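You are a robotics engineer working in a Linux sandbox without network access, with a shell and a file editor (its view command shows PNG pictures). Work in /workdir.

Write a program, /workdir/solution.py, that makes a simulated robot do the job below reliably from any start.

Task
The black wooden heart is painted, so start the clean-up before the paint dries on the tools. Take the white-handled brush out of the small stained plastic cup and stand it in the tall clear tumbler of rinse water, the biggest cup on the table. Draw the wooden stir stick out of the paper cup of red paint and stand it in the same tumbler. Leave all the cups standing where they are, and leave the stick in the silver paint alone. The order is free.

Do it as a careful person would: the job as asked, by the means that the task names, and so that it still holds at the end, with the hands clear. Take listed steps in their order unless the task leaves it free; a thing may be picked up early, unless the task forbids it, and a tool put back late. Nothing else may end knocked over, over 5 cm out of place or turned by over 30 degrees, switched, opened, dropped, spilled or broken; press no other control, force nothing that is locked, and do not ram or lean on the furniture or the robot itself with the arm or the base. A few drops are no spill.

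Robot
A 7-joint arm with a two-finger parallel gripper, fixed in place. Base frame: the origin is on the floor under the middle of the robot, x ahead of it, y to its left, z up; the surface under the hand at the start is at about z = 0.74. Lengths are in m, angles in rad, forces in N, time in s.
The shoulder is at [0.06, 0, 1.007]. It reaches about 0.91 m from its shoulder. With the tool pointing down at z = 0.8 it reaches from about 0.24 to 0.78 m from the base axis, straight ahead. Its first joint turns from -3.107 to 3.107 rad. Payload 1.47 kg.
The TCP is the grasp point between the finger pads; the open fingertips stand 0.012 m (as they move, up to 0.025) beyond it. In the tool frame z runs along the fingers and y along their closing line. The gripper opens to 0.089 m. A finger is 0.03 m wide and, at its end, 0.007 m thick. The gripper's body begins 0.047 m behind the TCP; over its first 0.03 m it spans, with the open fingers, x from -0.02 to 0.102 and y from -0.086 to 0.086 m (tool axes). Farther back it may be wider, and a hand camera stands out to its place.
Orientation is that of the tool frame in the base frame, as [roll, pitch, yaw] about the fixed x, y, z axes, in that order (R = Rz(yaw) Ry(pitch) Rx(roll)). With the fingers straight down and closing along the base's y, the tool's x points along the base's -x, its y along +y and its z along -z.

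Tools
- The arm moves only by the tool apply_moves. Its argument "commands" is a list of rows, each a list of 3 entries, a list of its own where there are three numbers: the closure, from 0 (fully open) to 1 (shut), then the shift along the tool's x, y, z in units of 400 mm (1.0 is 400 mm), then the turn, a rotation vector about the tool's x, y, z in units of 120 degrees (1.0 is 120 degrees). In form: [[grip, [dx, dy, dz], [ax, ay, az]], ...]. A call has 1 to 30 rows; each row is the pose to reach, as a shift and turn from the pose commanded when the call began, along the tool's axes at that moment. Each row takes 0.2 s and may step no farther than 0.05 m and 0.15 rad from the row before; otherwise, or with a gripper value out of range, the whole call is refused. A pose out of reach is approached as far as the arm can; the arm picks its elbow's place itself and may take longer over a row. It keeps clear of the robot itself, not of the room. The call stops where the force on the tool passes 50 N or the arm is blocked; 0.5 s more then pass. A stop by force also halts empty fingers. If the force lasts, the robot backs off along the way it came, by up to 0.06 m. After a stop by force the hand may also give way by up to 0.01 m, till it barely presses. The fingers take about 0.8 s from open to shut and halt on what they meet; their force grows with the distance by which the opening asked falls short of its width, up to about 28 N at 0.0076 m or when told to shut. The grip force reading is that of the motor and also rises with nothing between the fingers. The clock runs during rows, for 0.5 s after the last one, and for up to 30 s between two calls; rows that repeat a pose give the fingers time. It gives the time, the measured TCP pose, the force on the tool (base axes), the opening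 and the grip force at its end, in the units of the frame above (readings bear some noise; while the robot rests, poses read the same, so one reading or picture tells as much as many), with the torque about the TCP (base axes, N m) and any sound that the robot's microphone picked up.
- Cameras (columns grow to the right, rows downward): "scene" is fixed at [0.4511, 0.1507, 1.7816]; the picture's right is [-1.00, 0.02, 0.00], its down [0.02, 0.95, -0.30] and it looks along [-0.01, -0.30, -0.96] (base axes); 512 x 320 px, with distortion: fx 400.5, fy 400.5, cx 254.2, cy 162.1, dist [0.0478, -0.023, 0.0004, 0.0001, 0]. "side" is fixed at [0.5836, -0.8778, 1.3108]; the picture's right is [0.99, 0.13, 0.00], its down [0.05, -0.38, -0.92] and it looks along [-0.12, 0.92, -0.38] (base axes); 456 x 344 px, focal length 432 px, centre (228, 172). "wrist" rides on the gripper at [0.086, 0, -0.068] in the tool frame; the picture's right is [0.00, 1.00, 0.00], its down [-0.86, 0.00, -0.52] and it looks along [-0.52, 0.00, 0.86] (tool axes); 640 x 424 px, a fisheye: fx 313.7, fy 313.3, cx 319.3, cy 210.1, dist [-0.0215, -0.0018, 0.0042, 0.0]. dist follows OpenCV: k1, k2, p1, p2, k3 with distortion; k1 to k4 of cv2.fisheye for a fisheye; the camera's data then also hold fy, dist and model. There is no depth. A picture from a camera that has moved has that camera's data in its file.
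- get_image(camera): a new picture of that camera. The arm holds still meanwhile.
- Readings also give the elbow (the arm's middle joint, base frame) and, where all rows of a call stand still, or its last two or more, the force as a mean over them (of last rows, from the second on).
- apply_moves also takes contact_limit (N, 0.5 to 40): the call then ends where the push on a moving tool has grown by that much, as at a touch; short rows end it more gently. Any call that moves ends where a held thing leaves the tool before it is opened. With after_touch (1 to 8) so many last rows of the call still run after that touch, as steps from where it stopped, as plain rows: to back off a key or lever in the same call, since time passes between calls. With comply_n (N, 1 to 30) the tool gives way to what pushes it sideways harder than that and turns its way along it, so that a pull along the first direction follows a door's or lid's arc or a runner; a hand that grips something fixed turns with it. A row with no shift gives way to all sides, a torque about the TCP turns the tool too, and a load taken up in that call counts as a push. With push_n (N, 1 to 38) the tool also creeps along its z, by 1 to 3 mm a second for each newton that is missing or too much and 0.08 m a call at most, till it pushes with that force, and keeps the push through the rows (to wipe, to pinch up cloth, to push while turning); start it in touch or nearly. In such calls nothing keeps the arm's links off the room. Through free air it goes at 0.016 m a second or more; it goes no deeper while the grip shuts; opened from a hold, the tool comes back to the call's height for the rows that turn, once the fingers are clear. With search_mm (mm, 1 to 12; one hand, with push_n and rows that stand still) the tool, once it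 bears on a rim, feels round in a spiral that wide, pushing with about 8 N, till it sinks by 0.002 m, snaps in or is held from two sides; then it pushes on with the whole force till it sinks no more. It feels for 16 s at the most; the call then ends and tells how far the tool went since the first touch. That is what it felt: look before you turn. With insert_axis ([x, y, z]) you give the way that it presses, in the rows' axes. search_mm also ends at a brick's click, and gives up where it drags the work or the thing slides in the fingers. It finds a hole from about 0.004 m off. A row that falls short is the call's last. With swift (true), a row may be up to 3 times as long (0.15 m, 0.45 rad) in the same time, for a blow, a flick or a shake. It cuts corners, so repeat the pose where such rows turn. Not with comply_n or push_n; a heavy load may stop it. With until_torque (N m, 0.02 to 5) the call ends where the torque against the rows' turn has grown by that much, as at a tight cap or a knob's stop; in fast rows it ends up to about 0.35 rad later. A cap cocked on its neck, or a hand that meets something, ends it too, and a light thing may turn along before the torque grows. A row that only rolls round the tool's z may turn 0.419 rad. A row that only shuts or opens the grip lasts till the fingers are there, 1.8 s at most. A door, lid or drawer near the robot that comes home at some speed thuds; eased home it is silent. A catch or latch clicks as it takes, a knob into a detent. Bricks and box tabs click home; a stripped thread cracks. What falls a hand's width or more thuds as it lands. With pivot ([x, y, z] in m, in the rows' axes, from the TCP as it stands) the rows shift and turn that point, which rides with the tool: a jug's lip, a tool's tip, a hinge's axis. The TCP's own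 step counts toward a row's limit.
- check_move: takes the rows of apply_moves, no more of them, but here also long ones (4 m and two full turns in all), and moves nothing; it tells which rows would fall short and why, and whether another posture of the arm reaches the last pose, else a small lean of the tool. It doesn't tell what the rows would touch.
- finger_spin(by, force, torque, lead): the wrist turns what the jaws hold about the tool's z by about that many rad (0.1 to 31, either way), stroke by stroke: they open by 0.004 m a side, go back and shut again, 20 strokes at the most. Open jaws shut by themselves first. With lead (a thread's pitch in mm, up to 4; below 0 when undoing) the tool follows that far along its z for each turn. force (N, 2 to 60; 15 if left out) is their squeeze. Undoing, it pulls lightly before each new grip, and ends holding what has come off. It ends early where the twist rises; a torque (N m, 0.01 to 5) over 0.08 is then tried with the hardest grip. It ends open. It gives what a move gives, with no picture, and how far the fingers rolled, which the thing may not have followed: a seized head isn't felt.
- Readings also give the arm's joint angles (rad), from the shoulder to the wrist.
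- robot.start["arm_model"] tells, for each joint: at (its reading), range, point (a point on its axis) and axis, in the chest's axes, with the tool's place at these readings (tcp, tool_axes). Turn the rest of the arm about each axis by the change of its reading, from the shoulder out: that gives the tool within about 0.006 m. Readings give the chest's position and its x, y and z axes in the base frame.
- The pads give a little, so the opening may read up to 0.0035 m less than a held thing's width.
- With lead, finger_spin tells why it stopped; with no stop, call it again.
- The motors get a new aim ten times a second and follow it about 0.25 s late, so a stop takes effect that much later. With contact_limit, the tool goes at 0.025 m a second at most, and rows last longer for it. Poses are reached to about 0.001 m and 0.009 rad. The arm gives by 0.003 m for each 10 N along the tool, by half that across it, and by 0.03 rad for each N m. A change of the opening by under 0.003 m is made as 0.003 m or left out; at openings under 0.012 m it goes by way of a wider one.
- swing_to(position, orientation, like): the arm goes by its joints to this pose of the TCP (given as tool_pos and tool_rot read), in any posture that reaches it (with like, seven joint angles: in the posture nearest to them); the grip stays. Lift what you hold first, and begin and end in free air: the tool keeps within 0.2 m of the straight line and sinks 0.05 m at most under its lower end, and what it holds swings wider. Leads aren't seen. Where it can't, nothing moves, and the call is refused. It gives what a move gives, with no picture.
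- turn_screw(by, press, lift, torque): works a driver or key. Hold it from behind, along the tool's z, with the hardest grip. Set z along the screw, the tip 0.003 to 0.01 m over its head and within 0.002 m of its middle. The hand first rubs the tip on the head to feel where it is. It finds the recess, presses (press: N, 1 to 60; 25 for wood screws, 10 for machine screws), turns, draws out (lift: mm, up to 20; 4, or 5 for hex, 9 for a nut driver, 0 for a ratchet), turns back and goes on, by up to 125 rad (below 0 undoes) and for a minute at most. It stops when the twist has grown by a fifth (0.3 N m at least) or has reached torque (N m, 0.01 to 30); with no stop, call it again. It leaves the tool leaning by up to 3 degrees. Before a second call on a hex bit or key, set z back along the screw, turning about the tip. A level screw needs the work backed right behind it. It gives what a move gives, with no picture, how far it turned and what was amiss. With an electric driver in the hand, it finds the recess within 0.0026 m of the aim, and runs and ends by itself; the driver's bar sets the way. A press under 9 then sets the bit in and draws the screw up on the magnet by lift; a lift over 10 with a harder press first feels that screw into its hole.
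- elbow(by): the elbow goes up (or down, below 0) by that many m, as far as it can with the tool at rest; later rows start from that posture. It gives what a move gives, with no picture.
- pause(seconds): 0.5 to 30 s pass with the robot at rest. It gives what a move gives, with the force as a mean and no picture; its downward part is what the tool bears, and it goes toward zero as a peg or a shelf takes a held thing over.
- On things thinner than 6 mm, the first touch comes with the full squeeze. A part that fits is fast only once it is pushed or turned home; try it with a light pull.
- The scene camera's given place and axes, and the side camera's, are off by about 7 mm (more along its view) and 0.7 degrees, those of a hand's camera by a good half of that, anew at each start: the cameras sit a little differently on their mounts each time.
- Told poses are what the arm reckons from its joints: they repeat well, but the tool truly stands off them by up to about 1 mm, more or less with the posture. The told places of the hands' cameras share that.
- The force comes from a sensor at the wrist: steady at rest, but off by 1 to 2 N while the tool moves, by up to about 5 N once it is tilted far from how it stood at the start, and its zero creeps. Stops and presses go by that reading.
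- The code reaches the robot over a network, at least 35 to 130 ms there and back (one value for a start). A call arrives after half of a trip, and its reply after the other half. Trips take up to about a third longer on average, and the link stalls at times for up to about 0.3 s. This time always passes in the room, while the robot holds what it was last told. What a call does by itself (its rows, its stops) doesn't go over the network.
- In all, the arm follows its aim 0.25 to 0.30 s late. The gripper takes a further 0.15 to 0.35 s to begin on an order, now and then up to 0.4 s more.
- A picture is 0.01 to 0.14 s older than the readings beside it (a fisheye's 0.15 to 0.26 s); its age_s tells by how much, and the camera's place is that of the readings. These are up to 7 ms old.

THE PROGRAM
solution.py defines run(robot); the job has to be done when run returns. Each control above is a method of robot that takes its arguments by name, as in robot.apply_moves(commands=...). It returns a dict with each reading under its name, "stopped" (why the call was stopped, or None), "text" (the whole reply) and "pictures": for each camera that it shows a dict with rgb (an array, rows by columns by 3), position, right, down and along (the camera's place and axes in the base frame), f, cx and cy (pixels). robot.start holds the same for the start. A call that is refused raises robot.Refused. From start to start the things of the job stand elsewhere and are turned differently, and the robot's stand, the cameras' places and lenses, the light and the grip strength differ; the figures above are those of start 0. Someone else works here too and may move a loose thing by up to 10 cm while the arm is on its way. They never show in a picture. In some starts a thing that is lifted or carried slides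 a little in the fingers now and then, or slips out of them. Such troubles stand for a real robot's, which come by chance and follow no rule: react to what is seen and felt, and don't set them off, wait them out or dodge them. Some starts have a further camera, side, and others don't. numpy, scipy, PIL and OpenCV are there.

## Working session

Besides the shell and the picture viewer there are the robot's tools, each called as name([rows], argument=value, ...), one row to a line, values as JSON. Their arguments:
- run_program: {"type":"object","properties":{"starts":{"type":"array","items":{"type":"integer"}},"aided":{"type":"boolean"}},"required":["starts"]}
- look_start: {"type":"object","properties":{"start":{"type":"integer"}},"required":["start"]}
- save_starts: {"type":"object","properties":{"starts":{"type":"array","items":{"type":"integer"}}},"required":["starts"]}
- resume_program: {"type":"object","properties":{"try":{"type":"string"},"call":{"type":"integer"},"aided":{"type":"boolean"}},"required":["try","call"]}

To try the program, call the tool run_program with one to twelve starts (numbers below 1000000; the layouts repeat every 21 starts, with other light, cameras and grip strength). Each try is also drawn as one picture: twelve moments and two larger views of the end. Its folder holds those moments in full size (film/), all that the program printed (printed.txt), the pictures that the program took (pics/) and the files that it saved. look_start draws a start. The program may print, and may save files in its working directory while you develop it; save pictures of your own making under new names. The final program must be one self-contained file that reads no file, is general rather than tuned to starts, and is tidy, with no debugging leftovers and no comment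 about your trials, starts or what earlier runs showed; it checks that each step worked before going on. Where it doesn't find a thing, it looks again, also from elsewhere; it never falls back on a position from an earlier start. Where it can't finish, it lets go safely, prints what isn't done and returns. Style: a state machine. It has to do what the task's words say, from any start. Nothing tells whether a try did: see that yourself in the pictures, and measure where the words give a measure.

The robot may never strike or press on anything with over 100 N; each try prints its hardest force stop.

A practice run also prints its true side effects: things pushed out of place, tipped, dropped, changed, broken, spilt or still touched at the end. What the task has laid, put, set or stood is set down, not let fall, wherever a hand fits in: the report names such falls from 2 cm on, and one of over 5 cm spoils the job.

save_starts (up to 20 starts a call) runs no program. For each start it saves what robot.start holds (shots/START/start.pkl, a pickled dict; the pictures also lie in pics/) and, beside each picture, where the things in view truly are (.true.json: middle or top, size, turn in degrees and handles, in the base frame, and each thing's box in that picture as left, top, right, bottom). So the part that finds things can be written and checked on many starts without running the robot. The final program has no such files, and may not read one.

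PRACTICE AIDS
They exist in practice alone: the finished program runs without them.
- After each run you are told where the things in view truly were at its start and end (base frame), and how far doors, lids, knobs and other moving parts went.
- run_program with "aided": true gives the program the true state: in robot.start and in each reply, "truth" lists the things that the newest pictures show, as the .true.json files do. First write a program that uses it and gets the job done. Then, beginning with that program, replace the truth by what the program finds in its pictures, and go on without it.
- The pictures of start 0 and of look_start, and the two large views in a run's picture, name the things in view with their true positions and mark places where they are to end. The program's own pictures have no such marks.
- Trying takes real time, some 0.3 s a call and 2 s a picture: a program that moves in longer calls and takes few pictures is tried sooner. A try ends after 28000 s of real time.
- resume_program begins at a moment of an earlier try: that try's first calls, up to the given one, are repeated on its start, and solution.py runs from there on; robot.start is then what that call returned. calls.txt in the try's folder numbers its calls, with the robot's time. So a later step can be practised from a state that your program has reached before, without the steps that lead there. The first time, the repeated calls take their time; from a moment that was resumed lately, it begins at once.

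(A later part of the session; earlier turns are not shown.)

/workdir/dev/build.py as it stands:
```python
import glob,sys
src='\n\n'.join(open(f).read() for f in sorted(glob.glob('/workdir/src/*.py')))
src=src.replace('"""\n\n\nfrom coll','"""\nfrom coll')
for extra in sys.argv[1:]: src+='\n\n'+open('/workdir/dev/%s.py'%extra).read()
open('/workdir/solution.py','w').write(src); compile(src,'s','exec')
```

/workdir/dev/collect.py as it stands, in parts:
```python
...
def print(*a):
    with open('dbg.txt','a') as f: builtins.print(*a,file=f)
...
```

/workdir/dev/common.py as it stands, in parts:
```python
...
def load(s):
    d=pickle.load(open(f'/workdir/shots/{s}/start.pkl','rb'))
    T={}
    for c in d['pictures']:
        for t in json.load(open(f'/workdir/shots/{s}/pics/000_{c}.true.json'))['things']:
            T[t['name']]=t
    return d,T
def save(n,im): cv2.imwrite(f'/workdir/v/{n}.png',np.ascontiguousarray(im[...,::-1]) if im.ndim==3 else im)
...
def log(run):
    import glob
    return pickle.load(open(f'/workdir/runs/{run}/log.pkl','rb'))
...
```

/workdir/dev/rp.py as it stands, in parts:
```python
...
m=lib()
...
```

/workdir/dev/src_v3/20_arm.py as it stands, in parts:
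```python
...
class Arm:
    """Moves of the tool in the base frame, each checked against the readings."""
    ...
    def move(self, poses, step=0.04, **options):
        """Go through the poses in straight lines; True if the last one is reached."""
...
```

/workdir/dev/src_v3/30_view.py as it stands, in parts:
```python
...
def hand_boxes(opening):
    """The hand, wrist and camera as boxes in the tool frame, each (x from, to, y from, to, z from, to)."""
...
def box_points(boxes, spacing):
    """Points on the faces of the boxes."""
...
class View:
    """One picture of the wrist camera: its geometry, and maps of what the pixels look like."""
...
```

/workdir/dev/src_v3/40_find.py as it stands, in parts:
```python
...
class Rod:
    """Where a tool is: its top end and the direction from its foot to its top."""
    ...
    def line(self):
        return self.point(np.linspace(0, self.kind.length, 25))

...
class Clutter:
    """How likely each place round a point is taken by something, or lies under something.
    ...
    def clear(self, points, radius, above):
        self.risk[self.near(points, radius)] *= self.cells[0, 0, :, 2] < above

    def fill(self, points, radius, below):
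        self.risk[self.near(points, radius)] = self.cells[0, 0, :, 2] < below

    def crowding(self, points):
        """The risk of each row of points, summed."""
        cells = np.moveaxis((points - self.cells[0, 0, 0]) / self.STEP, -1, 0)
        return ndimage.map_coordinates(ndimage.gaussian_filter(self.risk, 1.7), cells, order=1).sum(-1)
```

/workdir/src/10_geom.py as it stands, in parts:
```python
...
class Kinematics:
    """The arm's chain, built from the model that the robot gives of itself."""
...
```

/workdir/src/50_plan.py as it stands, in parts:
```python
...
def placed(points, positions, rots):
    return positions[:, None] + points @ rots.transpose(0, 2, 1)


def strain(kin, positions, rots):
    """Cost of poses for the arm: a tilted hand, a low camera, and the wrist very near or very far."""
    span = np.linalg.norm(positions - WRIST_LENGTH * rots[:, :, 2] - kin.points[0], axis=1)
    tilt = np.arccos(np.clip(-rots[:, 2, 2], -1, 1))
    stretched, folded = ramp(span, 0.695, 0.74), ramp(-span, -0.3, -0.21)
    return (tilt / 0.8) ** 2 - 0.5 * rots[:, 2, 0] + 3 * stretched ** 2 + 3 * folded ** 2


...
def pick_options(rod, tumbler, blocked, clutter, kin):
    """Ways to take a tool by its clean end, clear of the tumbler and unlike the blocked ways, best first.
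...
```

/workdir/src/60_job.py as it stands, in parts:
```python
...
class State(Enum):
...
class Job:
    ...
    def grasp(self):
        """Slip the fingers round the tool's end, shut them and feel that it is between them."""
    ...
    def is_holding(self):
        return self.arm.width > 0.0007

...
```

```bash
cd /workdir/dev && cat rp.py; cat > u1.py <<'E'
import sys,pickle,glob
from rp import *
import numpy as np
for run in sys.argv[1:]:
    L=pickle.load(open('/workdir/runs/%s/log.pkl'%run,'rb'))
    st=pickle.load(open(sorted(glob.glob('/workdir/shots/*/start.pkl'))[0],'rb')); kin=m.Kinematics(st)
    idx=[i for i,p in enumerate(L) if p['tag']=='approach' and p['rod'][0][2]<0.765]
    if not idx: continue
    i=idx[0]; j=max(k for k in range(1,i) if L[k]['tag']=='survey' and L[k-1]['tag']!='survey')
    views=[m.View(p,*p['tool'],p['grip'],L[i]['shift']) for p in L[j:i]]
    rod=m.Rod(m.STICK,*L[i]['rod']); tumbler=L[i]['tumbler']
    cl=m.Clutter(views,rod.top); cl.clear(rod.line(),0.012,rod.top[2]-0.04); cl.fill([tumbler],m.RIM_RADIUS+0.01,m.TABLE+0.12)
    print(run,rod.top.round(3),rod.axis.round(2))
    hand=m.box_points(m.hand_boxes(m.GRASP_OPENING),0.012)
    for pk in list(m.pick_options(rod,tumbler,[],cl,kin))[:14]:
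        pts=np.hstack([m.placed(hand,pk.grasp[None],pk.rot[None]),m.placed(hand,pk.ready[None],pk.rot[None])])
        print('  slant %3.0f camup %5.2f strain %5.2f clutter %5.2f'%(np.degrees(np.arccos(-pk.rot[:,2]@rod.axis)),pk.rot[2,0],m.strain(kin,pk.drawn[None],pk.rot[None])[0],0.1*cl.crowding(pts)[0]))
E
python3 u1.py 030_start154 030_start158 029_start153 029_start155 2>&1 | head -80
```

```text
from common import *
import glob
from scipy.spatial.transform import Rotation
m=lib()
def pics(run):
    out=[]
    for f in sorted(glob.glob(f'/workdir/runs/{run}/pics/*_wrist.json'))[1:]:
        p=json.load(open(f)); p['rgb']=cv2.imread(f[:-5]+'.png')[...,::-1].copy(); p['n']=int(os.path.basename(f)[:3])
        A=np.array([p['right'],p['down'],p['along']])
        C=np.array([[0,1,0],[-0.857,0,-0.515],[-0.515,0,0.857]])
        rot=Rotation.from_matrix(A.T@C).as_matrix(); p['tool']=(np.array(p['position'])-rot@m.CAMERA_IN_TOOL,rot)
        out.append(p)
    return out
030_start154 [ 0.378 -0.246  0.739] [-0.46 -0.88 -0.04]
  slant  70 camup -0.38 strain  0.42 clutter  0.02
  slant  65 camup -0.46 strain  0.58 clutter  0.96
  slant  60 camup -0.53 strain  0.76 clutter  2.49
  slant  70 camup  0.38 strain  0.04 clutter  0.00
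  slant  65 camup  0.46 strain  0.12 clutter  0.91
  slant  60 camup  0.53 strain  0.22 clutter  2.43
  slant  55 camup -0.60 strain  0.96 clutter  6.31
  slant  55 camup  0.60 strain  0.35 clutter  6.30
  slant  50 camup  0.67 strain  0.51 clutter 15.74
  slant  45 camup  0.73 strain  0.69 clutter 29.05
  slant  40 camup  0.79 strain  0.90 clutter 47.79
  slant  35 camup  0.84 strain  1.13 clutter 67.38
  slant  30 camup  0.88 strain  1.39 clutter 85.98
030_start158 [ 0.332 -0.194  0.74 ] [-0.72 -0.7  -0.02]
  slant  70 camup  0.36 strain  0.03 clutter  2.87
  slant  70 camup -0.36 strain  0.39 clutter  8.18
  slant  65 camup  0.44 strain  0.10 clutter  9.11
  slant  65 camup -0.44 strain  0.54 clutter 14.02
  slant  60 camup  0.52 strain  0.20 clutter 20.67
  slant  60 camup -0.52 strain  0.72 clutter 24.60
  slant  55 camup  0.59 strain  0.32 clutter 36.54
  slant  55 camup -0.59 strain  0.91 clutter 39.13
  slant  50 camup  0.66 strain  0.47 clutter 62.76
  slant  45 camup  0.72 strain  0.65 clutter 94.29
  slant  40 camup  0.78 strain  0.85 clutter 131.40
  slant  35 camup  0.83 strain  1.08 clutter 168.61
  slant  30 camup  0.87 strain  1.33 clutter 207.09
  slant  25 camup  0.91 strain  1.62 clutter 242.60
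029_start153 [ 0.375 -0.21   0.736] [-0.58 -0.81 -0.03]
  slant  70 camup -0.37 strain  0.41 clutter  1.02
  slant  70 camup  0.37 strain  0.04 clutter  0.39
  slant  65 camup -0.45 strain  0.57 clutter  3.67
  slant  65 camup  0.45 strain  0.12 clutter  2.89
  slant  60 camup -0.53 strain  0.75 clutter  7.75
  slant  60 camup  0.53 strain  0.22 clutter  7.04
  slant  55 camup -0.60 strain  0.95 clutter 15.28
  slant  55 camup  0.60 strain  0.35 clutter 14.91
  slant  50 camup  0.67 strain  0.50 clutter 29.35
  slant  45 camup  0.73 strain  0.68 clutter 49.82
  slant  40 camup  0.79 strain  0.89 clutter 76.22
  slant  35 camup  0.84 strain  1.12 clutter 101.77
  slant  30 camup  0.88 strain  1.38 clutter 129.52
029_start155 [ 0.385 -0.183  0.736] [-0.7  -0.71 -0.  ]
```

```bash
cd /workdir && python3 dev/build.py && awk 'length>119' solution.py; grep -n "truth\|open(\|pickle\|dbg\|HOOK" solution.py; python3 -m pyflakes solution.py 2>&1 | head; md5sum solution.py; wc -l solution.py; cp solution.py dev/solution_v4.py; cp -r src dev/src_v4
```

```text
python3.13: No module named pyflakes
af609f961d62f352a6d42b5ea15625c5  solution.py
1115 solution.py
```

run_program(starts=[161,162,163,164,165,166,167,168,169,170,171,172])

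```text
start 161: the program ran to its end; ended at 136 s after 72 calls; force stops 0; side effects: none; picture: runs/034_start161/film.png
truly, at the start (base frame, m): art brush middle [0.872, -0.067, 0.814], turned 179.0 degrees; rinse cup middle [0.427, -0.066, 0.795], turned 25.0 degrees; red stir stick middle [0.627, -0.154, 0.791], turned -20.0 degrees; tote lid middle [0.575, 0.445, 0.886], turned -90.0 degrees
truly, at the end (base frame, m): art brush middle [0.428, -0.036, 0.822], turned -111.0 degrees; rinse cup middle [0.427, -0.066, 0.795], turned 25.0 degrees; red stir stick middle [0.426, -0.069, 0.791], turned -83.0 degrees; red paint tube middle [0.673, -0.04, 0.83], turned 173.0 degrees; pearl paint flip lid middle [0.607, -0.298, 0.836], turned to -0.0 degrees (shut 0.0, open 150.0); pearl paint cap middle [0.607, -0.298, 0.824], turned -5.0 degrees; red paint cup middle [0.635, -0.139, 0.768], turned -6.0 degrees; gold paint flip lid middle [0.582, -0.354, 0.836], turned to -0.0 degrees (shut 0.0, open 150.0); gold paint cap middle [0.582, -0.354, 0.824], turned -1.0 degrees; texture paste tube middle [0.73, -0.011, 0.837], turned 169.0 degrees; pearl paint bottle middle [0.607, -0.298, 0.784], turned -5.0 degrees; tube cap middle [0.673, -0.04, 0.751], turned 173.0 degrees; gold paint cup middle [0.697, -0.158, 0.768], turned -10.0 degrees; gold paint bottle middle [0.582, -0.354, 0.784], turned -1.0 degrees; tube cap middle [0.73, -0.011, 0.754], turned 169.0 degrees; silver stir stick middle [0.782, -0.096, 0.791], turned 87.0 degrees
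truly, parts that move: pearl paint flip lid turns from 0 (shut) to 150 (open) degrees: -0 at the start, -0 to -0 on the way, -0 at the end; gold paint flip lid turns from 0 (shut) to 150 (open) degrees: -0 at the start, -0 to -0 on the way, -0 at the end
The stir stick stands in the tumbler.
The brush stands in the tumbler.

start 162: the program ran to its end; ended at 124 s after 72 calls; force stops 0; side effects: none; picture: runs/034_start162/film.png
truly, at the start (base frame, m): art brush middle [0.872, -0.067, 0.814], turned 179.0 degrees; rinse cup middle [0.424, -0.132, 0.795], turned 4.0 degrees; red stir stick middle [0.627, -0.154, 0.791], turned -20.0 degrees; red paint tube middle [0.673, -0.04, 0.83], turned 173.0 degrees
truly, at the end (base frame, m): art brush middle [0.421, -0.102, 0.823], turned -118.0 degrees; rinse cup middle [0.424, -0.132, 0.795], turned 4.0 degrees; red stir stick middle [0.423, -0.136, 0.79], turned -43.0 degrees; pearl paint flip lid middle [0.607, -0.298, 0.836], turned to -0.0 degrees (shut 0.0, open 150.0); pearl paint cap middle [0.607, -0.298, 0.824], turned -5.0 degrees; gold paint flip lid middle [0.582, -0.354, 0.836], turned to -0.0 degrees (shut 0.0, open 150.0); gold paint cap middle [0.582, -0.354, 0.824], turned -1.0 degrees; red paint cup middle [0.635, -0.139, 0.768], turned -7.0 degrees; pearl paint bottle middle [0.607, -0.298, 0.784], turned -5.0 degrees; red paint tube middle [0.673, -0.04, 0.83], turned 173.0 degrees; gold paint bottle middle [0.582, -0.354, 0.784], turned -1.0 degrees; gold paint cup middle [0.697, -0.158, 0.768], turned -10.0 degrees; texture paste tube middle [0.73, -0.011, 0.837], turned 169.0 degrees; tube cap middle [0.673, -0.04, 0.751], turned 173.0 degrees; silver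 stir stick middle [0.782, -0.096, 0.791], turned 87.0 degrees; silver paint cup middle [0.764, -0.095, 0.768], turned -14.0 degrees
truly, parts that move: pearl paint flip lid turns from 0 (shut) to 150 (open) degrees: -0 at the start, -0 to -0 on the way, -0 at the end; gold paint flip lid turns from 0 (shut) to 150 (open) degrees: -0 at the start, -0 to -0 on the way, -0 at the end
The stir stick stands in the tumbler.
The brush stands in the tumbler.

start 163: the program ran to its end; ended at 138 s after 74 calls; force stops 0; side effects: none; picture: runs/034_start163/film.png
truly, at the start (base frame, m): art brush middle [0.822, -0.117, 0.814], turned 179.0 degrees; rinse cup middle [0.321, -0.151, 0.795], turned -2.0 degrees; red stir stick middle [0.577, -0.204, 0.791], turned -20.0 degrees; red paint tube middle [0.623, -0.09, 0.83], turned 173.0 degrees; red paint cup middle [0.585, -0.189, 0.768], turned -6.0 degrees; texture paste tube middle [0.68, -0.061, 0.837], turned 169.0 degrees; pearl paint flip lid middle [0.557, -0.348, 0.836], turned to -0.0 degrees (shut 0.0, open 150.0); tube cap middle [0.623, -0.09, 0.751], turned 173.0 degrees; pearl paint cap middle [0.557, -0.348, 0.824], turned -5.0 degrees
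truly, at the end (base frame, m): art brush middle [0.34, -0.163, 0.818], turned -112.0 degrees; rinse cup middle [0.321, -0.151, 0.795], turned -2.0 degrees; red stir stick middle [0.32, -0.146, 0.791], turned -40.0 degrees; red paint tube middle [0.623, -0.09, 0.83], turned 173.0 degrees; red paint cup middle [0.585, -0.189, 0.768], turned -6.0 degrees; pearl paint flip lid middle [0.557, -0.348, 0.836], turned to -0.0 degrees (shut 0.0, open 150.0); pearl paint cap middle [0.557, -0.348, 0.824], turned -5.0 degrees; texture paste tube middle [0.68, -0.061, 0.837], turned 169.0 degrees; tube cap middle [0.623, -0.09, 0.751], turned 173.0 degrees; gold paint flip lid middle [0.532, -0.404, 0.836], turned to -0.0 degrees (shut 0.0, open 150.0); gold paint cap middle [0.532, -0.404, 0.824], turned -1.0 degrees; pearl paint bottle middle [0.557, -0.348, 0.784], turned -5.0 degrees; gold paint cup middle [0.647, -0.208, 0.768], turned -10.0 degrees; gold paint bottle middle [0.532, -0.404, 0.784], turned -1.0 degrees
truly, parts that move: pearl paint flip lid turns from 0 (shut) to 150 (open) degrees: -0 at the start, -0 to -0 on the way, -0 at the end; gold paint flip lid turns from 0 (shut) to 150 (open) degrees: -0 at the start, -0 to -0 on the way, -0 at the end
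The stir stick stands in the tumbler.
The brush stands in the tumbler.

start 164: the program ran to its end; ended at 130 s after 73 calls; force stops 0; side effects: none; picture: runs/034_start164/film.png
truly, at the start (base frame, m): art brush middle [0.822, -0.117, 0.814], turned 179.0 degrees; rinse cup middle [0.408, -0.625, 0.795], turned -163.0 degrees; red stir stick middle [0.577, -0.204, 0.791], turned -20.0 degrees; gold paint flip lid middle [0.532, -0.404, 0.836], turned to -0.0 degrees (shut 0.0, open 150.0); gold paint cap middle [0.532, -0.404, 0.824], turned -1.0 degrees; pearl paint flip lid middle [0.557, -0.348, 0.836], turned to -0.0 degrees (shut 0.0, open 150.0); pearl paint cap middle [0.557, -0.348, 0.824], turned -5.0 degrees; gold paint bottle middle [0.532, -0.404, 0.784], turned -1.0 degrees
truly, at the end (base frame, m): art brush middle [0.396, -0.622, 0.813], turned 137.0 degrees; rinse cup middle [0.408, -0.625, 0.795], turned -163.0 degrees; red stir stick middle [0.399, -0.629, 0.791], turned 53.0 degrees; gold paint flip lid middle [0.532, -0.404, 0.836], turned to -0.0 degrees (shut 0.0, open 150.0); gold paint cap middle [0.532, -0.404, 0.824], turned -1.0 degrees; gold paint bottle middle [0.532, -0.404, 0.784], turned -1.0 degrees; pearl paint flip lid middle [0.557, -0.348, 0.836], turned to -0.0 degrees (shut 0.0, open 150.0); pearl paint cap middle [0.557, -0.348, 0.824], turned -5.0 degrees; craft brush middle [0.448, -0.878, 0.744], turned 180.0 degrees; pearl paint bottle middle [0.557, -0.348, 0.784], turned -5.0 degrees; portion cup middle [0.691, -0.549, 0.766], turned 157.0 degrees; portion cup middle [0.694, -0.421, 0.766], turned 161.0 degrees
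truly, parts that move: gold paint flip lid turns from 0 (shut) to 150 (open) degrees: -0 at the start, -0 to -0 on the way, -0 at the end; pearl paint flip lid turns from 0 (shut) to 150 (open) degrees: -0 at the start, -0 to -0 on the way, -0 at the end
The stir stick stands in the tumbler.
The brush stands in the tumbler.

start 165: the program ran to its end; ended at 128 s after 72 calls; force stops 0; side effects: none; picture: runs/034_start165/film.png
truly, at the start (base frame, m): art brush middle [0.822, -0.117, 0.814], turned 179.0 degrees; rinse cup middle [0.421, -0.148, 0.795], turned -138.0 degrees; red stir stick middle [0.577, -0.204, 0.791], turned -20.0 degrees; red paint tube middle [0.623, -0.09, 0.83], turned 173.0 degrees; tote lid middle [0.525, 0.395, 0.886], turned -90.0 degrees; texture paste tube middle [0.68, -0.061, 0.837], turned 169.0 degrees
truly, at the end (base frame, m): art brush middle [0.411, -0.16, 0.814], turned 149.0 degrees; rinse cup middle [0.421, -0.148, 0.795], turned -138.0 degrees; red stir stick middle [0.425, -0.152, 0.791], turned -35.0 degrees; pearl paint flip lid middle [0.557, -0.348, 0.836], turned to -0.0 degrees (shut 0.0, open 150.0); pearl paint cap middle [0.557, -0.348, 0.824], turned -5.0 degrees; gold paint flip lid middle [0.532, -0.404, 0.836], turned to -0.0 degrees (shut 0.0, open 150.0); red paint tube middle [0.623, -0.09, 0.83], turned 173.0 degrees; red paint cup middle [0.586, -0.189, 0.768], turned -6.0 degrees; gold paint cap middle [0.532, -0.404, 0.824], turned -1.0 degrees; pearl paint bottle middle [0.557, -0.348, 0.784], turned -5.0 degrees; gold paint bottle middle [0.532, -0.404, 0.784], turned -1.0 degrees; gold paint cup middle [0.647, -0.208, 0.768], turned -10.0 degrees; texture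 paste tube middle [0.68, -0.061, 0.837], turned 169.0 degrees; tube cap middle [0.623, -0.09, 0.751], turned 173.0 degrees; silver stir stick middle [0.732, -0.146, 0.791], turned 87.0 degrees; silver paint cup middle [0.714, -0.145, 0.768], turned -14.0 degrees
truly, parts that move: pearl paint flip lid turns from 0 (shut) to 150 (open) degrees: -0 at the start, -0 to -0 on the way, -0 at the end; gold paint flip lid turns from 0 (shut) to 150 (open) degrees: -0 at the start, -0 to -0 on the way, -0 at the end
The stir stick stands in the tumbler.
The brush stands in the tumbler.

start 166: the program ran to its end; ended at 129 s after 72 calls; force stops 0; side effects: none; picture: runs/034_start166/film.png
truly, at the start (base frame, m): art brush middle [0.822, -0.117, 0.814], turned 179.0 degrees; rinse cup middle [0.417, -0.539, 0.795], turned 153.0 degrees; red stir stick middle [0.577, -0.204, 0.791], turned -20.0 degrees; pearl paint flip lid middle [0.557, -0.348, 0.836], turned to -0.0 degrees (shut 0.0, open 150.0); pearl paint cap middle [0.557, -0.348, 0.824], turned -5.0 degrees; gold paint flip lid middle [0.532, -0.404, 0.836], turned to -0.0 degrees (shut 0.0, open 150.0); gold paint cap middle [0.532, -0.404, 0.824], turned -1.0 degrees; red paint tube middle [0.623, -0.09, 0.83], turned 173.0 degrees; red paint cup middle [0.585, -0.189, 0.768], turned -6.0 degrees; pearl paint bottle middle [0.557, -0.348, 0.784], turned -5.0 degrees; gold paint bottle middle [0.532, -0.404, 0.784], turned -1.0 degrees
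truly, at the end (base frame, m): art brush middle [0.413, -0.519, 0.817], turned 160.0 degrees; rinse cup middle [0.417, -0.539, 0.795], turned 153.0 degrees; red stir stick middle [0.42, -0.541, 0.791], turned -48.0 degrees; gold paint flip lid middle [0.532, -0.404, 0.836], turned to -0.0 degrees (shut 0.0, open 150.0); gold paint cap middle [0.532, -0.404, 0.824], turned -1.0 degrees; pearl paint flip lid middle [0.557, -0.348, 0.836], turned to -0.0 degrees (shut 0.0, open 150.0); pearl paint cap middle [0.557, -0.348, 0.824], turned -5.0 degrees; gold paint bottle middle [0.532, -0.404, 0.784], turned -1.0 degrees; pearl paint bottle middle [0.557, -0.348, 0.784], turned -5.0 degrees; portion cup middle [0.694, -0.42, 0.766], turned 161.0 degrees; portion cup middle [0.691, -0.549, 0.766], turned 157.0 degrees; red paint cup middle [0.585, -0.188, 0.768], turned -5.0 degrees; painted heart middle [0.747, -0.507, 0.795], turned -90.0 degrees; gold paint cup middle [0.647, -0.208, 0.768], turned -10.0 degrees
truly, parts that move: pearl paint flip lid turns from 0 (shut) to 150 (open) degrees: -0 at the start, -0 to -0 on the way, -0 at the end; gold paint flip lid turns from 0 (shut) to 150 (open) degrees: -0 at the start, -0 to -0 on the way, -0 at the end
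The stir stick stands in the tumbler.
The brush stands in the tumbler.

start 167: the program ran to its end; ended at 129 s after 72 calls; force stops 0; side effects: none; picture: runs/034_start167/film.png
truly, at the start (base frame, m): art brush middle [0.822, -0.017, 0.814], turned 179.0 degrees; rinse cup middle [0.296, -0.009, 0.795], turned 76.0 degrees; red stir stick middle [0.577, -0.104, 0.791], turned -20.0 degrees; tote lid middle [0.525, 0.495, 0.886], turned -90.0 degrees
truly, at the end (base frame, m): art brush middle [0.303, 0.012, 0.818], turned -120.0 degrees; rinse cup middle [0.296, -0.009, 0.795], turned 76.0 degrees; red stir stick middle [0.289, -0.008, 0.79], turned -24.0 degrees; pearl paint flip lid middle [0.557, -0.248, 0.836], turned to -0.0 degrees (shut 0.0, open 150.0); pearl paint cap middle [0.557, -0.248, 0.824], turned -5.0 degrees; red paint cup middle [0.585, -0.089, 0.768], turned -6.0 degrees; gold paint flip lid middle [0.532, -0.304, 0.836], turned to -0.0 degrees (shut 0.0, open 150.0); red paint tube middle [0.623, 0.01, 0.83], turned 173.0 degrees; gold paint cap middle [0.532, -0.304, 0.824], turned -1.0 degrees
truly, parts that move: pearl paint flip lid turns from 0 (shut) to 150 (open) degrees: -0 at the start, -0 to -0 on the way, -0 at the end; gold paint flip lid turns from 0 (shut) to 150 (open) degrees: -0 at the start, -0 to -0 on the way, -0 at the end
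The stir stick stands in the tumbler.
The brush stands in the tumbler.

start 168: the program ran to its end; ended at 136 s after 75 calls; force stops 0; side effects: none; picture: runs/034_start168/film.png
truly, at the start (base frame, m): art brush middle [0.822, -0.067, 0.814], turned 179.0 degrees; rinse cup middle [0.346, -0.113, 0.795], turned -153.0 degrees; red stir stick middle [0.577, -0.154, 0.791], turned -20.0 degrees; gold paint flip lid middle [0.532, -0.354, 0.836], turned to -0.0 degrees (shut 0.0, open 150.0); pearl paint flip lid middle [0.557, -0.298, 0.836], turned to -0.0 degrees (shut 0.0, open 150.0); gold paint cap middle [0.532, -0.354, 0.824], turned -1.0 degrees; pearl paint cap middle [0.557, -0.298, 0.824], turned -5.0 degrees; gold paint bottle middle [0.532, -0.354, 0.784], turned -1.0 degrees; pearl paint bottle middle [0.557, -0.298, 0.784], turned -5.0 degrees; red paint cup middle [0.585, -0.139, 0.768], turned -6.0 degrees
truly, at the end (base frame, m): art brush middle [0.334, -0.126, 0.814], turned -94.0 degrees; rinse cup middle [0.346, -0.113, 0.795], turned -153.0 degrees; red stir stick middle [0.34, -0.109, 0.791], turned -65.0 degrees; red paint tube middle [0.623, -0.04, 0.83], turned 173.0 degrees; red paint cup middle [0.585, -0.138, 0.768], turned -5.0 degrees; pearl paint flip lid middle [0.557, -0.298, 0.836], turned to -0.0 degrees (shut 0.0, open 150.0); pearl paint cap middle [0.557, -0.298, 0.824], turned -5.0 degrees; gold paint flip lid middle [0.532, -0.354, 0.836], turned to -0.0 degrees (shut 0.0, open 150.0); texture paste tube middle [0.68, -0.011, 0.837], turned 169.0 degrees; gold paint cap middle [0.532, -0.354, 0.824], turned -1.0 degrees; tube cap middle [0.623, -0.04, 0.751], turned 173.0 degrees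; pearl paint bottle middle [0.557, -0.298, 0.784], turned -5.0 degrees; gold paint cup middle [0.647, -0.158, 0.768], turned -10.0 degrees; gold paint bottle middle [0.532, -0.354, 0.784], turned -1.0 degrees; tube cap middle [0.68, -0.011, 0.754], turned 169.0 degrees
truly, parts that move: gold paint flip lid turns from 0 (shut) to 150 (open) degrees: -0 at the start, -0 to -0 on the way, -0 at the end; pearl paint flip lid turns from 0 (shut) to 150 (open) degrees: -0 at the start, -0 to -0 on the way, -0 at the end
The stir stick stands in the tumbler.
The brush stands in the tumbler.

start 169: the program ran to its end; ended at 137 s after 80 calls; force stops 0; side effects: none; picture: runs/034_start169/film.png
truly, at the start (base frame, m): art brush middle [0.822, -0.117, 0.814], turned 179.0 degrees; rinse cup middle [0.309, -0.179, 0.795], turned -164.0 degrees; red stir stick middle [0.577, -0.204, 0.791], turned -20.0 degrees; pearl paint flip lid middle [0.557, -0.348, 0.836], turned to -0.0 degrees (shut 0.0, open 150.0); pearl paint cap middle [0.557, -0.348, 0.824], turned -5.0 degrees; gold paint flip lid middle [0.532, -0.404, 0.836], turned to -0.0 degrees (shut 0.0, open 150.0); gold paint cap middle [0.532, -0.404, 0.824], turned -1.0 degrees; pearl paint bottle middle [0.557, -0.348, 0.784], turned -5.0 degrees; gold paint bottle middle [0.532, -0.404, 0.784], turned -1.0 degrees; red paint cup middle [0.585, -0.189, 0.768], turned -6.0 degrees; red paint tube middle [0.623, -0.09, 0.83], turned 173.0 degrees; gold paint cup middle [0.647, -0.208, 0.768], turned -10.0 degrees; texture paste tube middle [0.68, -0.061, 0.837], turned 169.0 degrees
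truly, at the end (base frame, m): art brush middle [0.327, -0.158, 0.821], turned -141.0 degrees; rinse cup middle [0.309, -0.179, 0.795], turned -164.0 degrees; red stir stick middle [0.306, -0.182, 0.79], turned -88.0 degrees; pearl paint flip lid middle [0.557, -0.348, 0.836], turned to -0.0 degrees (shut 0.0, open 150.0); pearl paint cap middle [0.557, -0.348, 0.824], turned -5.0 degrees; gold paint flip lid middle [0.532, -0.404, 0.836], turned to -0.0 degrees (shut 0.0, open 150.0); gold paint cap middle [0.532, -0.404, 0.824], turned -1.0 degrees; red paint cup middle [0.585, -0.189, 0.768], turned -6.0 degrees; red paint tube middle [0.623, -0.09, 0.83], turned 173.0 degrees; pearl paint bottle middle [0.557, -0.348, 0.784], turned -5.0 degrees; gold paint bottle middle [0.532, -0.404, 0.784], turned -1.0 degrees
truly, parts that move: pearl paint flip lid turns from 0 (shut) to 150 (open) degrees: -0 at the start, -0 to -0 on the way, -0 at the end; gold paint flip lid turns from 0 (shut) to 150 (open) degrees: -0 at the start, -0 to -0 on the way, -0 at the end
The stir stick stands in the tumbler.
The brush stands in the tumbler.

start 170: the program ran to its end; ended at 149 s after 85 calls; force stops 0; side effects: none; picture: runs/034_start170/film.png
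truly, at the start (base frame, m): art brush middle [0.872, -0.067, 0.814], turned 179.0 degrees; rinse cup middle [0.294, -0.139, 0.795], turned 117.0 degrees; red stir stick middle [0.627, -0.154, 0.791], turned -20.0 degrees; red paint tube middle [0.673, -0.04, 0.83], turned 173.0 degrees; pearl paint flip lid middle [0.607, -0.298, 0.836], turned to -0.0 degrees (shut 0.0, open 150.0); pearl paint cap middle [0.607, -0.298, 0.824], turned -5.0 degrees; red paint cup middle [0.635, -0.139, 0.768], turned -6.0 degrees; gold paint flip lid middle [0.582, -0.354, 0.836], turned to -0.0 degrees (shut 0.0, open 150.0); gold paint cap middle [0.582, -0.354, 0.824], turned -1.0 degrees; pearl paint bottle middle [0.607, -0.298, 0.784], turned -5.0 degrees; texture paste tube middle [0.73, -0.011, 0.837], turned 169.0 degrees; tube cap middle [0.673, -0.04, 0.751], turned 173.0 degrees; gold paint cup middle [0.697, -0.158, 0.768], turned -10.0 degrees; gold paint bottle middle [0.582, -0.354, 0.784], turned -1.0 degrees
truly, at the end (base frame, m): art brush middle [0.288, -0.117, 0.819], turned -92.0 degrees; rinse cup middle [0.294, -0.139, 0.795], turned 117.0 degrees; red stir stick middle [0.404, -0.165, 0.741], turned -82.0 degrees; pearl paint flip lid middle [0.607, -0.298, 0.836], turned to -0.0 degrees (shut 0.0, open 150.0); gold paint flip lid middle [0.582, -0.354, 0.836], turned to -0.0 degrees (shut 0.0, open 150.0); pearl paint cap middle [0.607, -0.298, 0.824], turned -5.0 degrees; gold paint cap middle [0.582, -0.354, 0.824], turned -1.0 degrees; pearl paint bottle middle [0.607, -0.298, 0.784], turned -5.0 degrees; gold paint bottle middle [0.582, -0.354, 0.784], turned -1.0 degrees
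truly, parts that move: pearl paint flip lid turns from 0 (shut) to 150 (open) degrees: -0 at the start, -0 to -0 on the way, -0 at the end; gold paint flip lid turns from 0 (shut) to 150 (open) degrees: -0 at the start, -0 to -0 on the way, -0 at the end
The stir stick slipped out of the fingers; looking for it.
Leaving the stir stick: it is out of reach.
NOT DONE: the stir stick is not seen standing in the tumbler.
The brush stands in the tumbler.

start 171: the program ran to its end; ended at 137 s after 76 calls; force stops 0; side effects: none; picture: runs/034_start171/film.png
truly, at the start (base frame, m): art brush middle [0.822, -0.067, 0.814], turned 179.0 degrees; rinse cup middle [0.315, -0.122, 0.795], turned -78.0 degrees; red stir stick middle [0.577, -0.154, 0.791], turned -20.0 degrees; tote lid middle [0.525, 0.445, 0.886], turned -90.0 degrees; red paint tube middle [0.623, -0.04, 0.83], turned 173.0 degrees; texture paste tube middle [0.68, -0.011, 0.837], turned 169.0 degrees; tube cap middle [0.623, -0.04, 0.751], turned 173.0 degrees
truly, at the end (base frame, m): art brush middle [0.328, -0.118, 0.813], turned -161.0 degrees; rinse cup middle [0.315, -0.122, 0.795], turned -78.0 degrees; red stir stick middle [0.312, -0.121, 0.79], turned -77.0 degrees; pearl paint flip lid middle [0.557, -0.298, 0.836], turned to -0.0 degrees (shut 0.0, open 150.0); pearl paint cap middle [0.557, -0.298, 0.824], turned -5.0 degrees; red paint cup middle [0.585, -0.138, 0.768], turned -6.0 degrees; red paint tube middle [0.623, -0.04, 0.83], turned 173.0 degrees; gold paint flip lid middle [0.532, -0.354, 0.836], turned to -0.0 degrees (shut 0.0, open 150.0); gold paint cap middle [0.532, -0.354, 0.824], turned -1.0 degrees; pearl paint bottle middle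 [0.557, -0.298, 0.784], turned -5.0 degrees; gold paint bottle middle [0.532, -0.354, 0.784], turned -1.0 degrees; tube cap middle [0.623, -0.04, 0.751], turned 173.0 degrees
truly, parts that move: pearl paint flip lid turns from 0 (shut) to 150 (open) degrees: -0 at the start, -0 to -0 on the way, -0 at the end; gold paint flip lid turns from 0 (shut) to 150 (open) degrees: -0 at the start, -0 to -0 on the way, -0 at the end
The stir stick stands in the tumbler.
The brush stands in the tumbler.

start 172: the program ran to its end; ended at 138 s after 87 calls; force stops 0; side effects: none; picture: runs/034_start172/film.png
truly, at the start (base frame, m): art brush middle [0.822, -0.067, 0.814], turned 179.0 degrees; rinse cup middle [0.229, -0.063, 0.795], turned 163.0 degrees; red stir stick middle [0.577, -0.154, 0.791], turned -20.0 degrees; gold paint flip lid middle [0.532, -0.354, 0.836], turned to -0.0 degrees (shut 0.0, open 150.0); pearl paint flip lid middle [0.557, -0.298, 0.836], turned to -0.0 degrees (shut 0.0, open 150.0); gold paint cap middle [0.532, -0.354, 0.824], turned -1.0 degrees; pearl paint cap middle [0.557, -0.298, 0.824], turned -5.0 degrees; gold paint bottle middle [0.532, -0.354, 0.784], turned -1.0 degrees; pearl paint bottle middle [0.557, -0.298, 0.784], turned -5.0 degrees
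truly, at the end (base frame, m): art brush middle [0.248, -0.082, 0.821], turned -54.0 degrees; rinse cup middle [0.229, -0.063, 0.795], turned 163.0 degrees; red stir stick middle [0.227, -0.066, 0.791], turned -87.0 degrees; pearl paint flip lid middle [0.557, -0.298, 0.836], turned to -0.0 degrees (shut 0.0, open 150.0); pearl paint cap middle [0.557, -0.298, 0.824], turned -5.0 degrees; gold paint flip lid middle [0.532, -0.354, 0.836], turned to -0.0 degrees (shut 0.0, open 150.0); gold paint cap middle [0.532, -0.354, 0.824], turned -1.0 degrees; red paint cup middle [0.585, -0.139, 0.768], turned -6.0 degrees
truly, parts that move: gold paint flip lid turns from 0 (shut) to 150 (open) degrees: -0 at the start, -0 to -0 on the way, -0 at the end; pearl paint flip lid turns from 0 (shut) to 150 (open) degrees: -0 at the start, -0 to -0 on the way, -0 at the end
The stir stick stands in the tumbler.
The brush stands in the tumbler.
```

```bash
cd /workdir && sed -n 20,62p runs/034_start170/calls.txt | tr '\n' ';'; echo; ls runs/034_start170 runs/034_start170/pics | grep -v json | tr '\n' ' '; echo; sed -n 20,50p runs/025_start151/calls.txt | tr '\n' ';'
```

```text
20 37.7 s apply_moves;21 39.6 s apply_moves;22 42.4 s apply_moves;23 43.7 s check_move;24 45.4 s apply_moves;25 47.4 s apply_moves;26 49.2 s swing_to;27 49.2 s get_image;28 50.8 s swing_to;29 50.8 s get_image;30 52.5 s swing_to;31 54.9 s swing_to;32 55.0 s get_image;33 60.8 s swing_to;34 60.9 s get_image;35 63.6 s swing_to;36 63.7 s get_image;37 65.8 s swing_to;38 65.9 s get_image;39 67.4 s swing_to;40 67.5 s get_image;41 86.3 s swing_to;42 86.4 s get_image;43 87.8 s swing_to;44 87.8 s get_image;45 92.8 s swing_to;46 92.8 s get_image;47 94.6 s swing_to;48 94.7 s get_image;49 102.3 s swing_to;50 102.3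 s check_move;51 104.1 s apply_moves;52 106.1 s apply_moves;53 106.2 s get_image;54 107.8 s apply_moves;55 109.4 s apply_moves;56 111.2 s apply_moves;57 113.2 s apply_moves;58 115.0 s apply_moves;59 116.4 s check_move;60 119.7 s apply_moves;61 119.8 s get_image;62 121.9 s apply_moves;
runs/034_start170: calls.txt film film.png pics printed.txt solution.py  runs/034_start170/pics: 000_scene.png 000_side.png 000_wrist.png 002_wrist.png 005_wrist.png 007_wrist.png 009_wrist.png 012_wrist.png 014_wrist.png 020_wrist.png 033_wrist.png 035_wrist.png 041_wrist.png 044_wrist.png 046_wrist.png 048_wrist.png 051_wrist.png 054_wrist.png 056_wrist.png 059_wrist.png 061_wrist.png 067_wrist.png 077_wrist.png 080_wrist.png 084_wrist.png 097_wrist.png 100_wrist.png 103_wrist.png 
20 31.6 s apply_moves;21 31.7 s get_image;22 32.5 s apply_moves;23 34.1 s apply_moves;24 35.6 s apply_moves;25 37.6 s apply_moves;26 39.4 s apply_moves;27 40.3 s check_move;28 42.0 s apply_moves;29 44.0 s apply_moves;30 46.6 s swing_to;31 46.7 s get_image;32 48.3 s swing_to;33 48.4 s get_image;34 50.0 s swing_to;35 50.1 s get_image;36 53.3 s swing_to;37 53.3 s get_image;38 55.4 s swing_to;39 55.5 s get_image;40 56.8 s swing_to;41 56.9 s get_image;42 58.5 s swing_to;43 58.6 s get_image;44 67.8 s swing_to;45 67.9 s get_image;46 70.1 s swing_to;47 70.2 s get_image;48 72.0 s swing_to;49 72.0 s get_image;50 88.0 s swing_to;
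```

View /workdir/runs/034_start170/film.png

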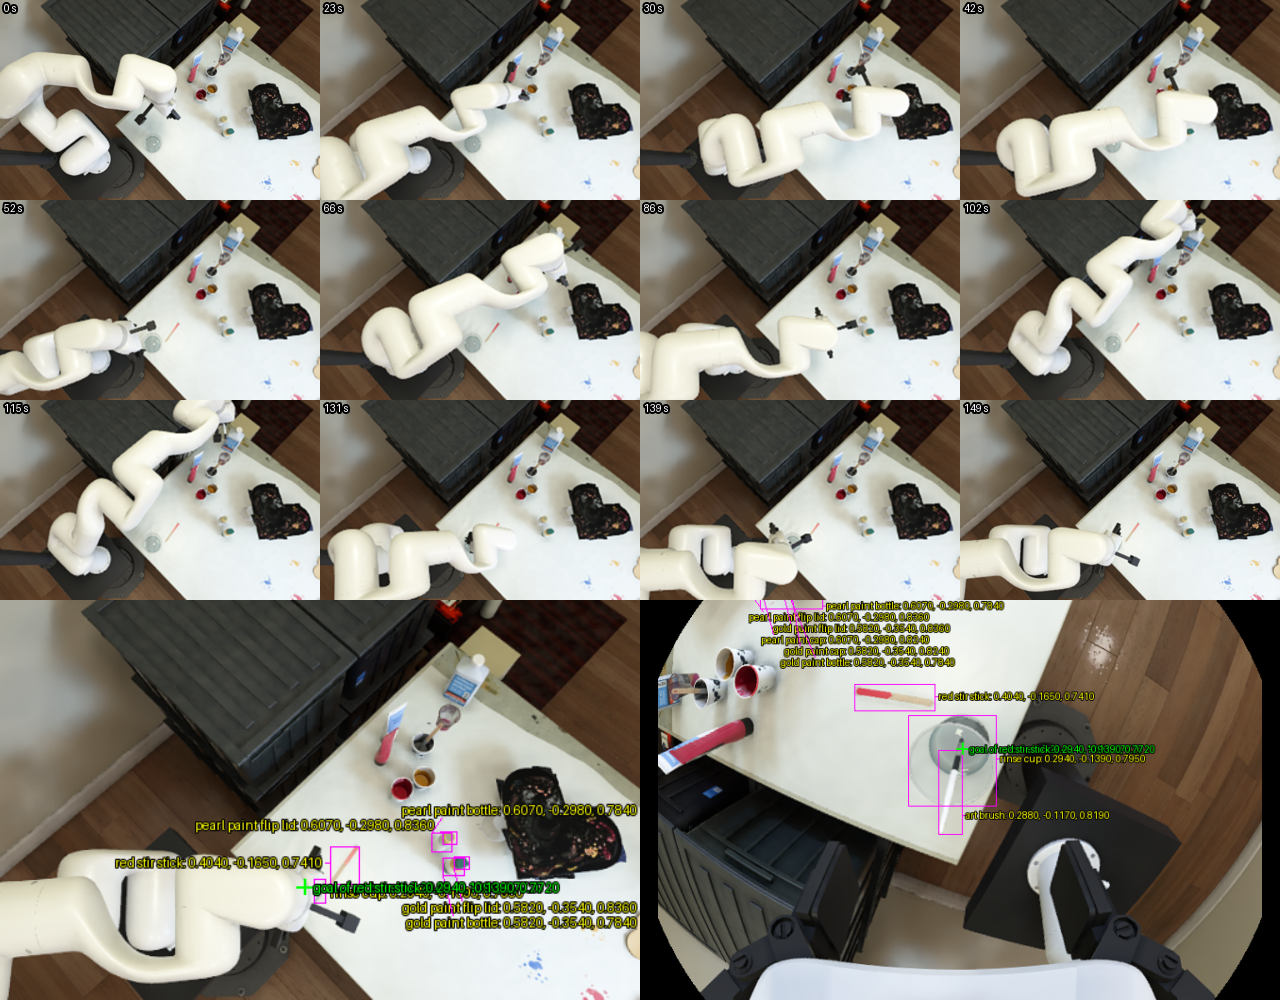

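```bash
cd /workdir && python3 - <<'E'
from PIL import Image
ims=[Image.open(f'runs/034_start170/pics/{n}_wrist.png') for n in ('020','033')]+[Image.open(f'runs/025_start151/pics/'+f) for f in []]
w=Image.new('RGB',(1280,424)); [w.paste(im,(640*i,0)) for i,im in enumerate(ims)]; w.save('/tmp/a.png')
E
cat > dev/probe.py <<'E'
import builtins
def run(robot):
    arm=Arm(robot); out=open('dbg.txt','w')
    def say(*a): builtins.print(*a,file=out,flush=True)
    def show(tag):
        rep=robot.get_image(camera='wrist'); tr=rep['truth']; tr=tr['things'] if isinstance(tr,dict) else tr
        t=[t for t in tr if t['name']=='red stir stick']; r=arm.reading
        say(tag,r['time_s'],r['tool_pos'],'w',r['grip_width'],'gf',r['gripper_force'],(r.get('stopped') or '')[:70],[(np.round(arm.rot.T@(x['centre']-arm.pos),4),x['yaw'],x['tilt']) for x in t])
    say(robot.start['text']); show('start'); arm.closure=1
    p0=arm.pos.copy(); rot=arm.rot
    for k in range(3):
        arm.move([(p0+np.array([-0.25,0.03,0]),rot)]); show('go')
        arm.move([(p0,rot)]); show('back')
E
python3 dev/build.py probe
```

```text
(no output)
```

resume_program(try="034_start170", call=23, aided=true)

```text
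start 170: the program ran to its end; ended at 59 s after 13 calls; force stops 0; side effects: red stick is still touched; picture: runs/035_start170/film.png
truly, at the start (base frame, m): art brush middle [0.872, -0.067, 0.814], turned 179.0 degrees; rinse cup middle [0.294, -0.139, 0.795], turned 117.0 degrees; red stir stick middle [0.627, -0.154, 0.791], turned -20.0 degrees; red paint tube middle [0.673, -0.04, 0.83], turned 173.0 degrees; pearl paint flip lid middle [0.607, -0.298, 0.836], turned to -0.0 degrees (shut 0.0, open 150.0); pearl paint cap middle [0.607, -0.298, 0.824], turned -5.0 degrees; red paint cup middle [0.635, -0.139, 0.768], turned -6.0 degrees; gold paint flip lid middle [0.582, -0.354, 0.836], turned to -0.0 degrees (shut 0.0, open 150.0); gold paint cap middle [0.582, -0.354, 0.824], turned -1.0 degrees; pearl paint bottle middle [0.607, -0.298, 0.784], turned -5.0 degrees; texture paste tube middle [0.73, -0.011, 0.837], turned 169.0 degrees; tube cap middle [0.673, -0.04, 0.751], turned 173.0 degrees; gold paint cup middle [0.697, -0.158, 0.768], turned -10.0 degrees; gold paint bottle middle [0.582, -0.354, 0.784], turned -1.0 degrees
truly, at the end (base frame, m): art brush middle [0.872, -0.067, 0.814], turned 179.0 degrees; rinse cup middle [0.294, -0.139, 0.795], turned 117.0 degrees; red stir stick middle [0.558, -0.156, 1.01], turned -29.0 degrees; pearl paint flip lid middle [0.607, -0.298, 0.836], turned to -0.0 degrees (shut 0.0, open 150.0); pearl paint cap middle [0.607, -0.298, 0.824], turned -5.0 degrees; gold paint flip lid middle [0.582, -0.354, 0.836], turned to -0.0 degrees (shut 0.0, open 150.0); gold paint cap middle [0.582, -0.354, 0.824], turned -1.0 degrees; red paint tube middle [0.673, -0.04, 0.83],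 turned 173.0 degrees; red paint cup middle [0.635, -0.139, 0.768], turned -6.0 degrees; pearl paint bottle middle [0.607, -0.298, 0.784], turned -5.0 degrees; gold paint cup middle [0.697, -0.158, 0.768], turned -10.0 degrees; gold paint bottle middle [0.582, -0.354, 0.784], turned -1.0 degrees; texture paste tube middle [0.73, -0.011, 0.837], turned 169.0 degrees; tube cap middle [0.673, -0.04, 0.751], turned 173.0 degrees; silver stir stick middle [0.782, -0.096, 0.791], turned 87.0 degrees; silver paint cup middle [0.764, -0.095, 0.768], turned -14.0 degrees
truly, parts that move: pearl paint flip lid turns from 0 (shut) to 150 (open) degrees: -0 at the start, -0 to -0 on the way, -0 at the end; gold paint flip lid turns from 0 (shut) to 150 (open) degrees: -0 at the start, -0 to -0 on the way, -0 at the end
```

```bash
cd /workdir && cat $(ls -d runs/*_start170 | tail -1)/dbg.txt | cut -c1-260
```

```text
every row is in reach
start 43.7 [0.547, -0.1777, 1.0518] w 0.0095 gf 28.0  [(array([ 0.006 , -0.0003,  0.0415]), -22.0, 36)]
go 46.6 [0.2975, -0.1493, 1.051] w 0.0095 gf 28.1  [(array([ 0.0067, -0.0001,  0.0412]), -29.0, 36)]
back 48.6 [0.5479, -0.1769, 1.0527] w 0.0095 gf 28.2  [(array([ 0.0053, -0.0004,  0.0433]), -29.0, 35)]
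go 50.7 [0.2951, -0.1463, 1.0512] w 0.0095 gf 27.5  [(array([ 0.0044, -0.0002,  0.0444]), -29.0, 34)]
back 53.5 [0.5466, -0.1782, 1.0518] w 0.0095 gf 27.8  [(array([ 0.0047, -0.0008,  0.0443]), -29.0, 34)]
go 56.4 [0.2976, -0.1481, 1.0512] w 0.0095 gf 27.6  [(array([ 0.0044, -0.0001,  0.0457]), -29.0, 34)]
back 59.2 [0.5467, -0.1768, 1.0528] w 0.0095 gf 27.5  [(array([ 0.0028, -0.0003,  0.0488]), -29.0, 32)]
```

View /tmp/a.png

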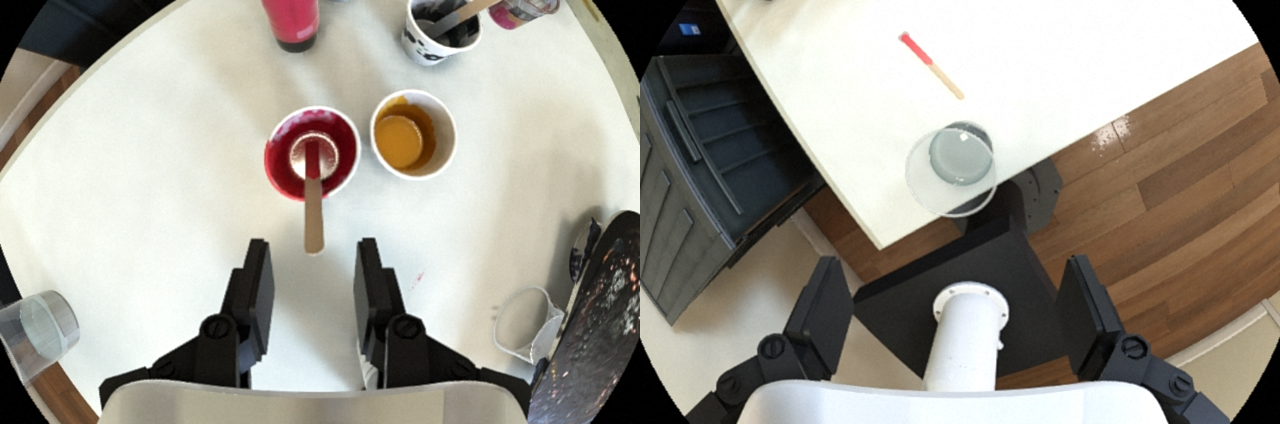

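```bash
cd /workdir && cat > dev/shuttle.py <<'E'
def HOOK(s,n,spy):
    a=s.arm
    if n=='lower':
        p1,r1=a.pos,a.rot; p0,r0=s.pick.lifted,s.pick.rot; log=[]
        for k in range(16):
            for p,r in ((p0,r0),(p1,r1)):
                a.move([(p,r)])
                if not s.is_holding(): break
            if not s.is_holding(): log.append('OUT'); break
            if k%2==0:
                spy.get_image(camera='wrist'); t=[t for t in spy.now if t['name']==NAMES[s.kind]]
                log.append('%.1f/%s'%(a.width*1000,np.round(1000*a.rot.T@(t[0]['centre']-a.pos)).astype(int).tolist() if t else '?'))
        dbg('SHUTTLE',s.kind.name,k,*log); s.todo.clear(); return State.CHOOSE
E
python3 dev/build.py shim shuttle
```

```text
(no output)
```

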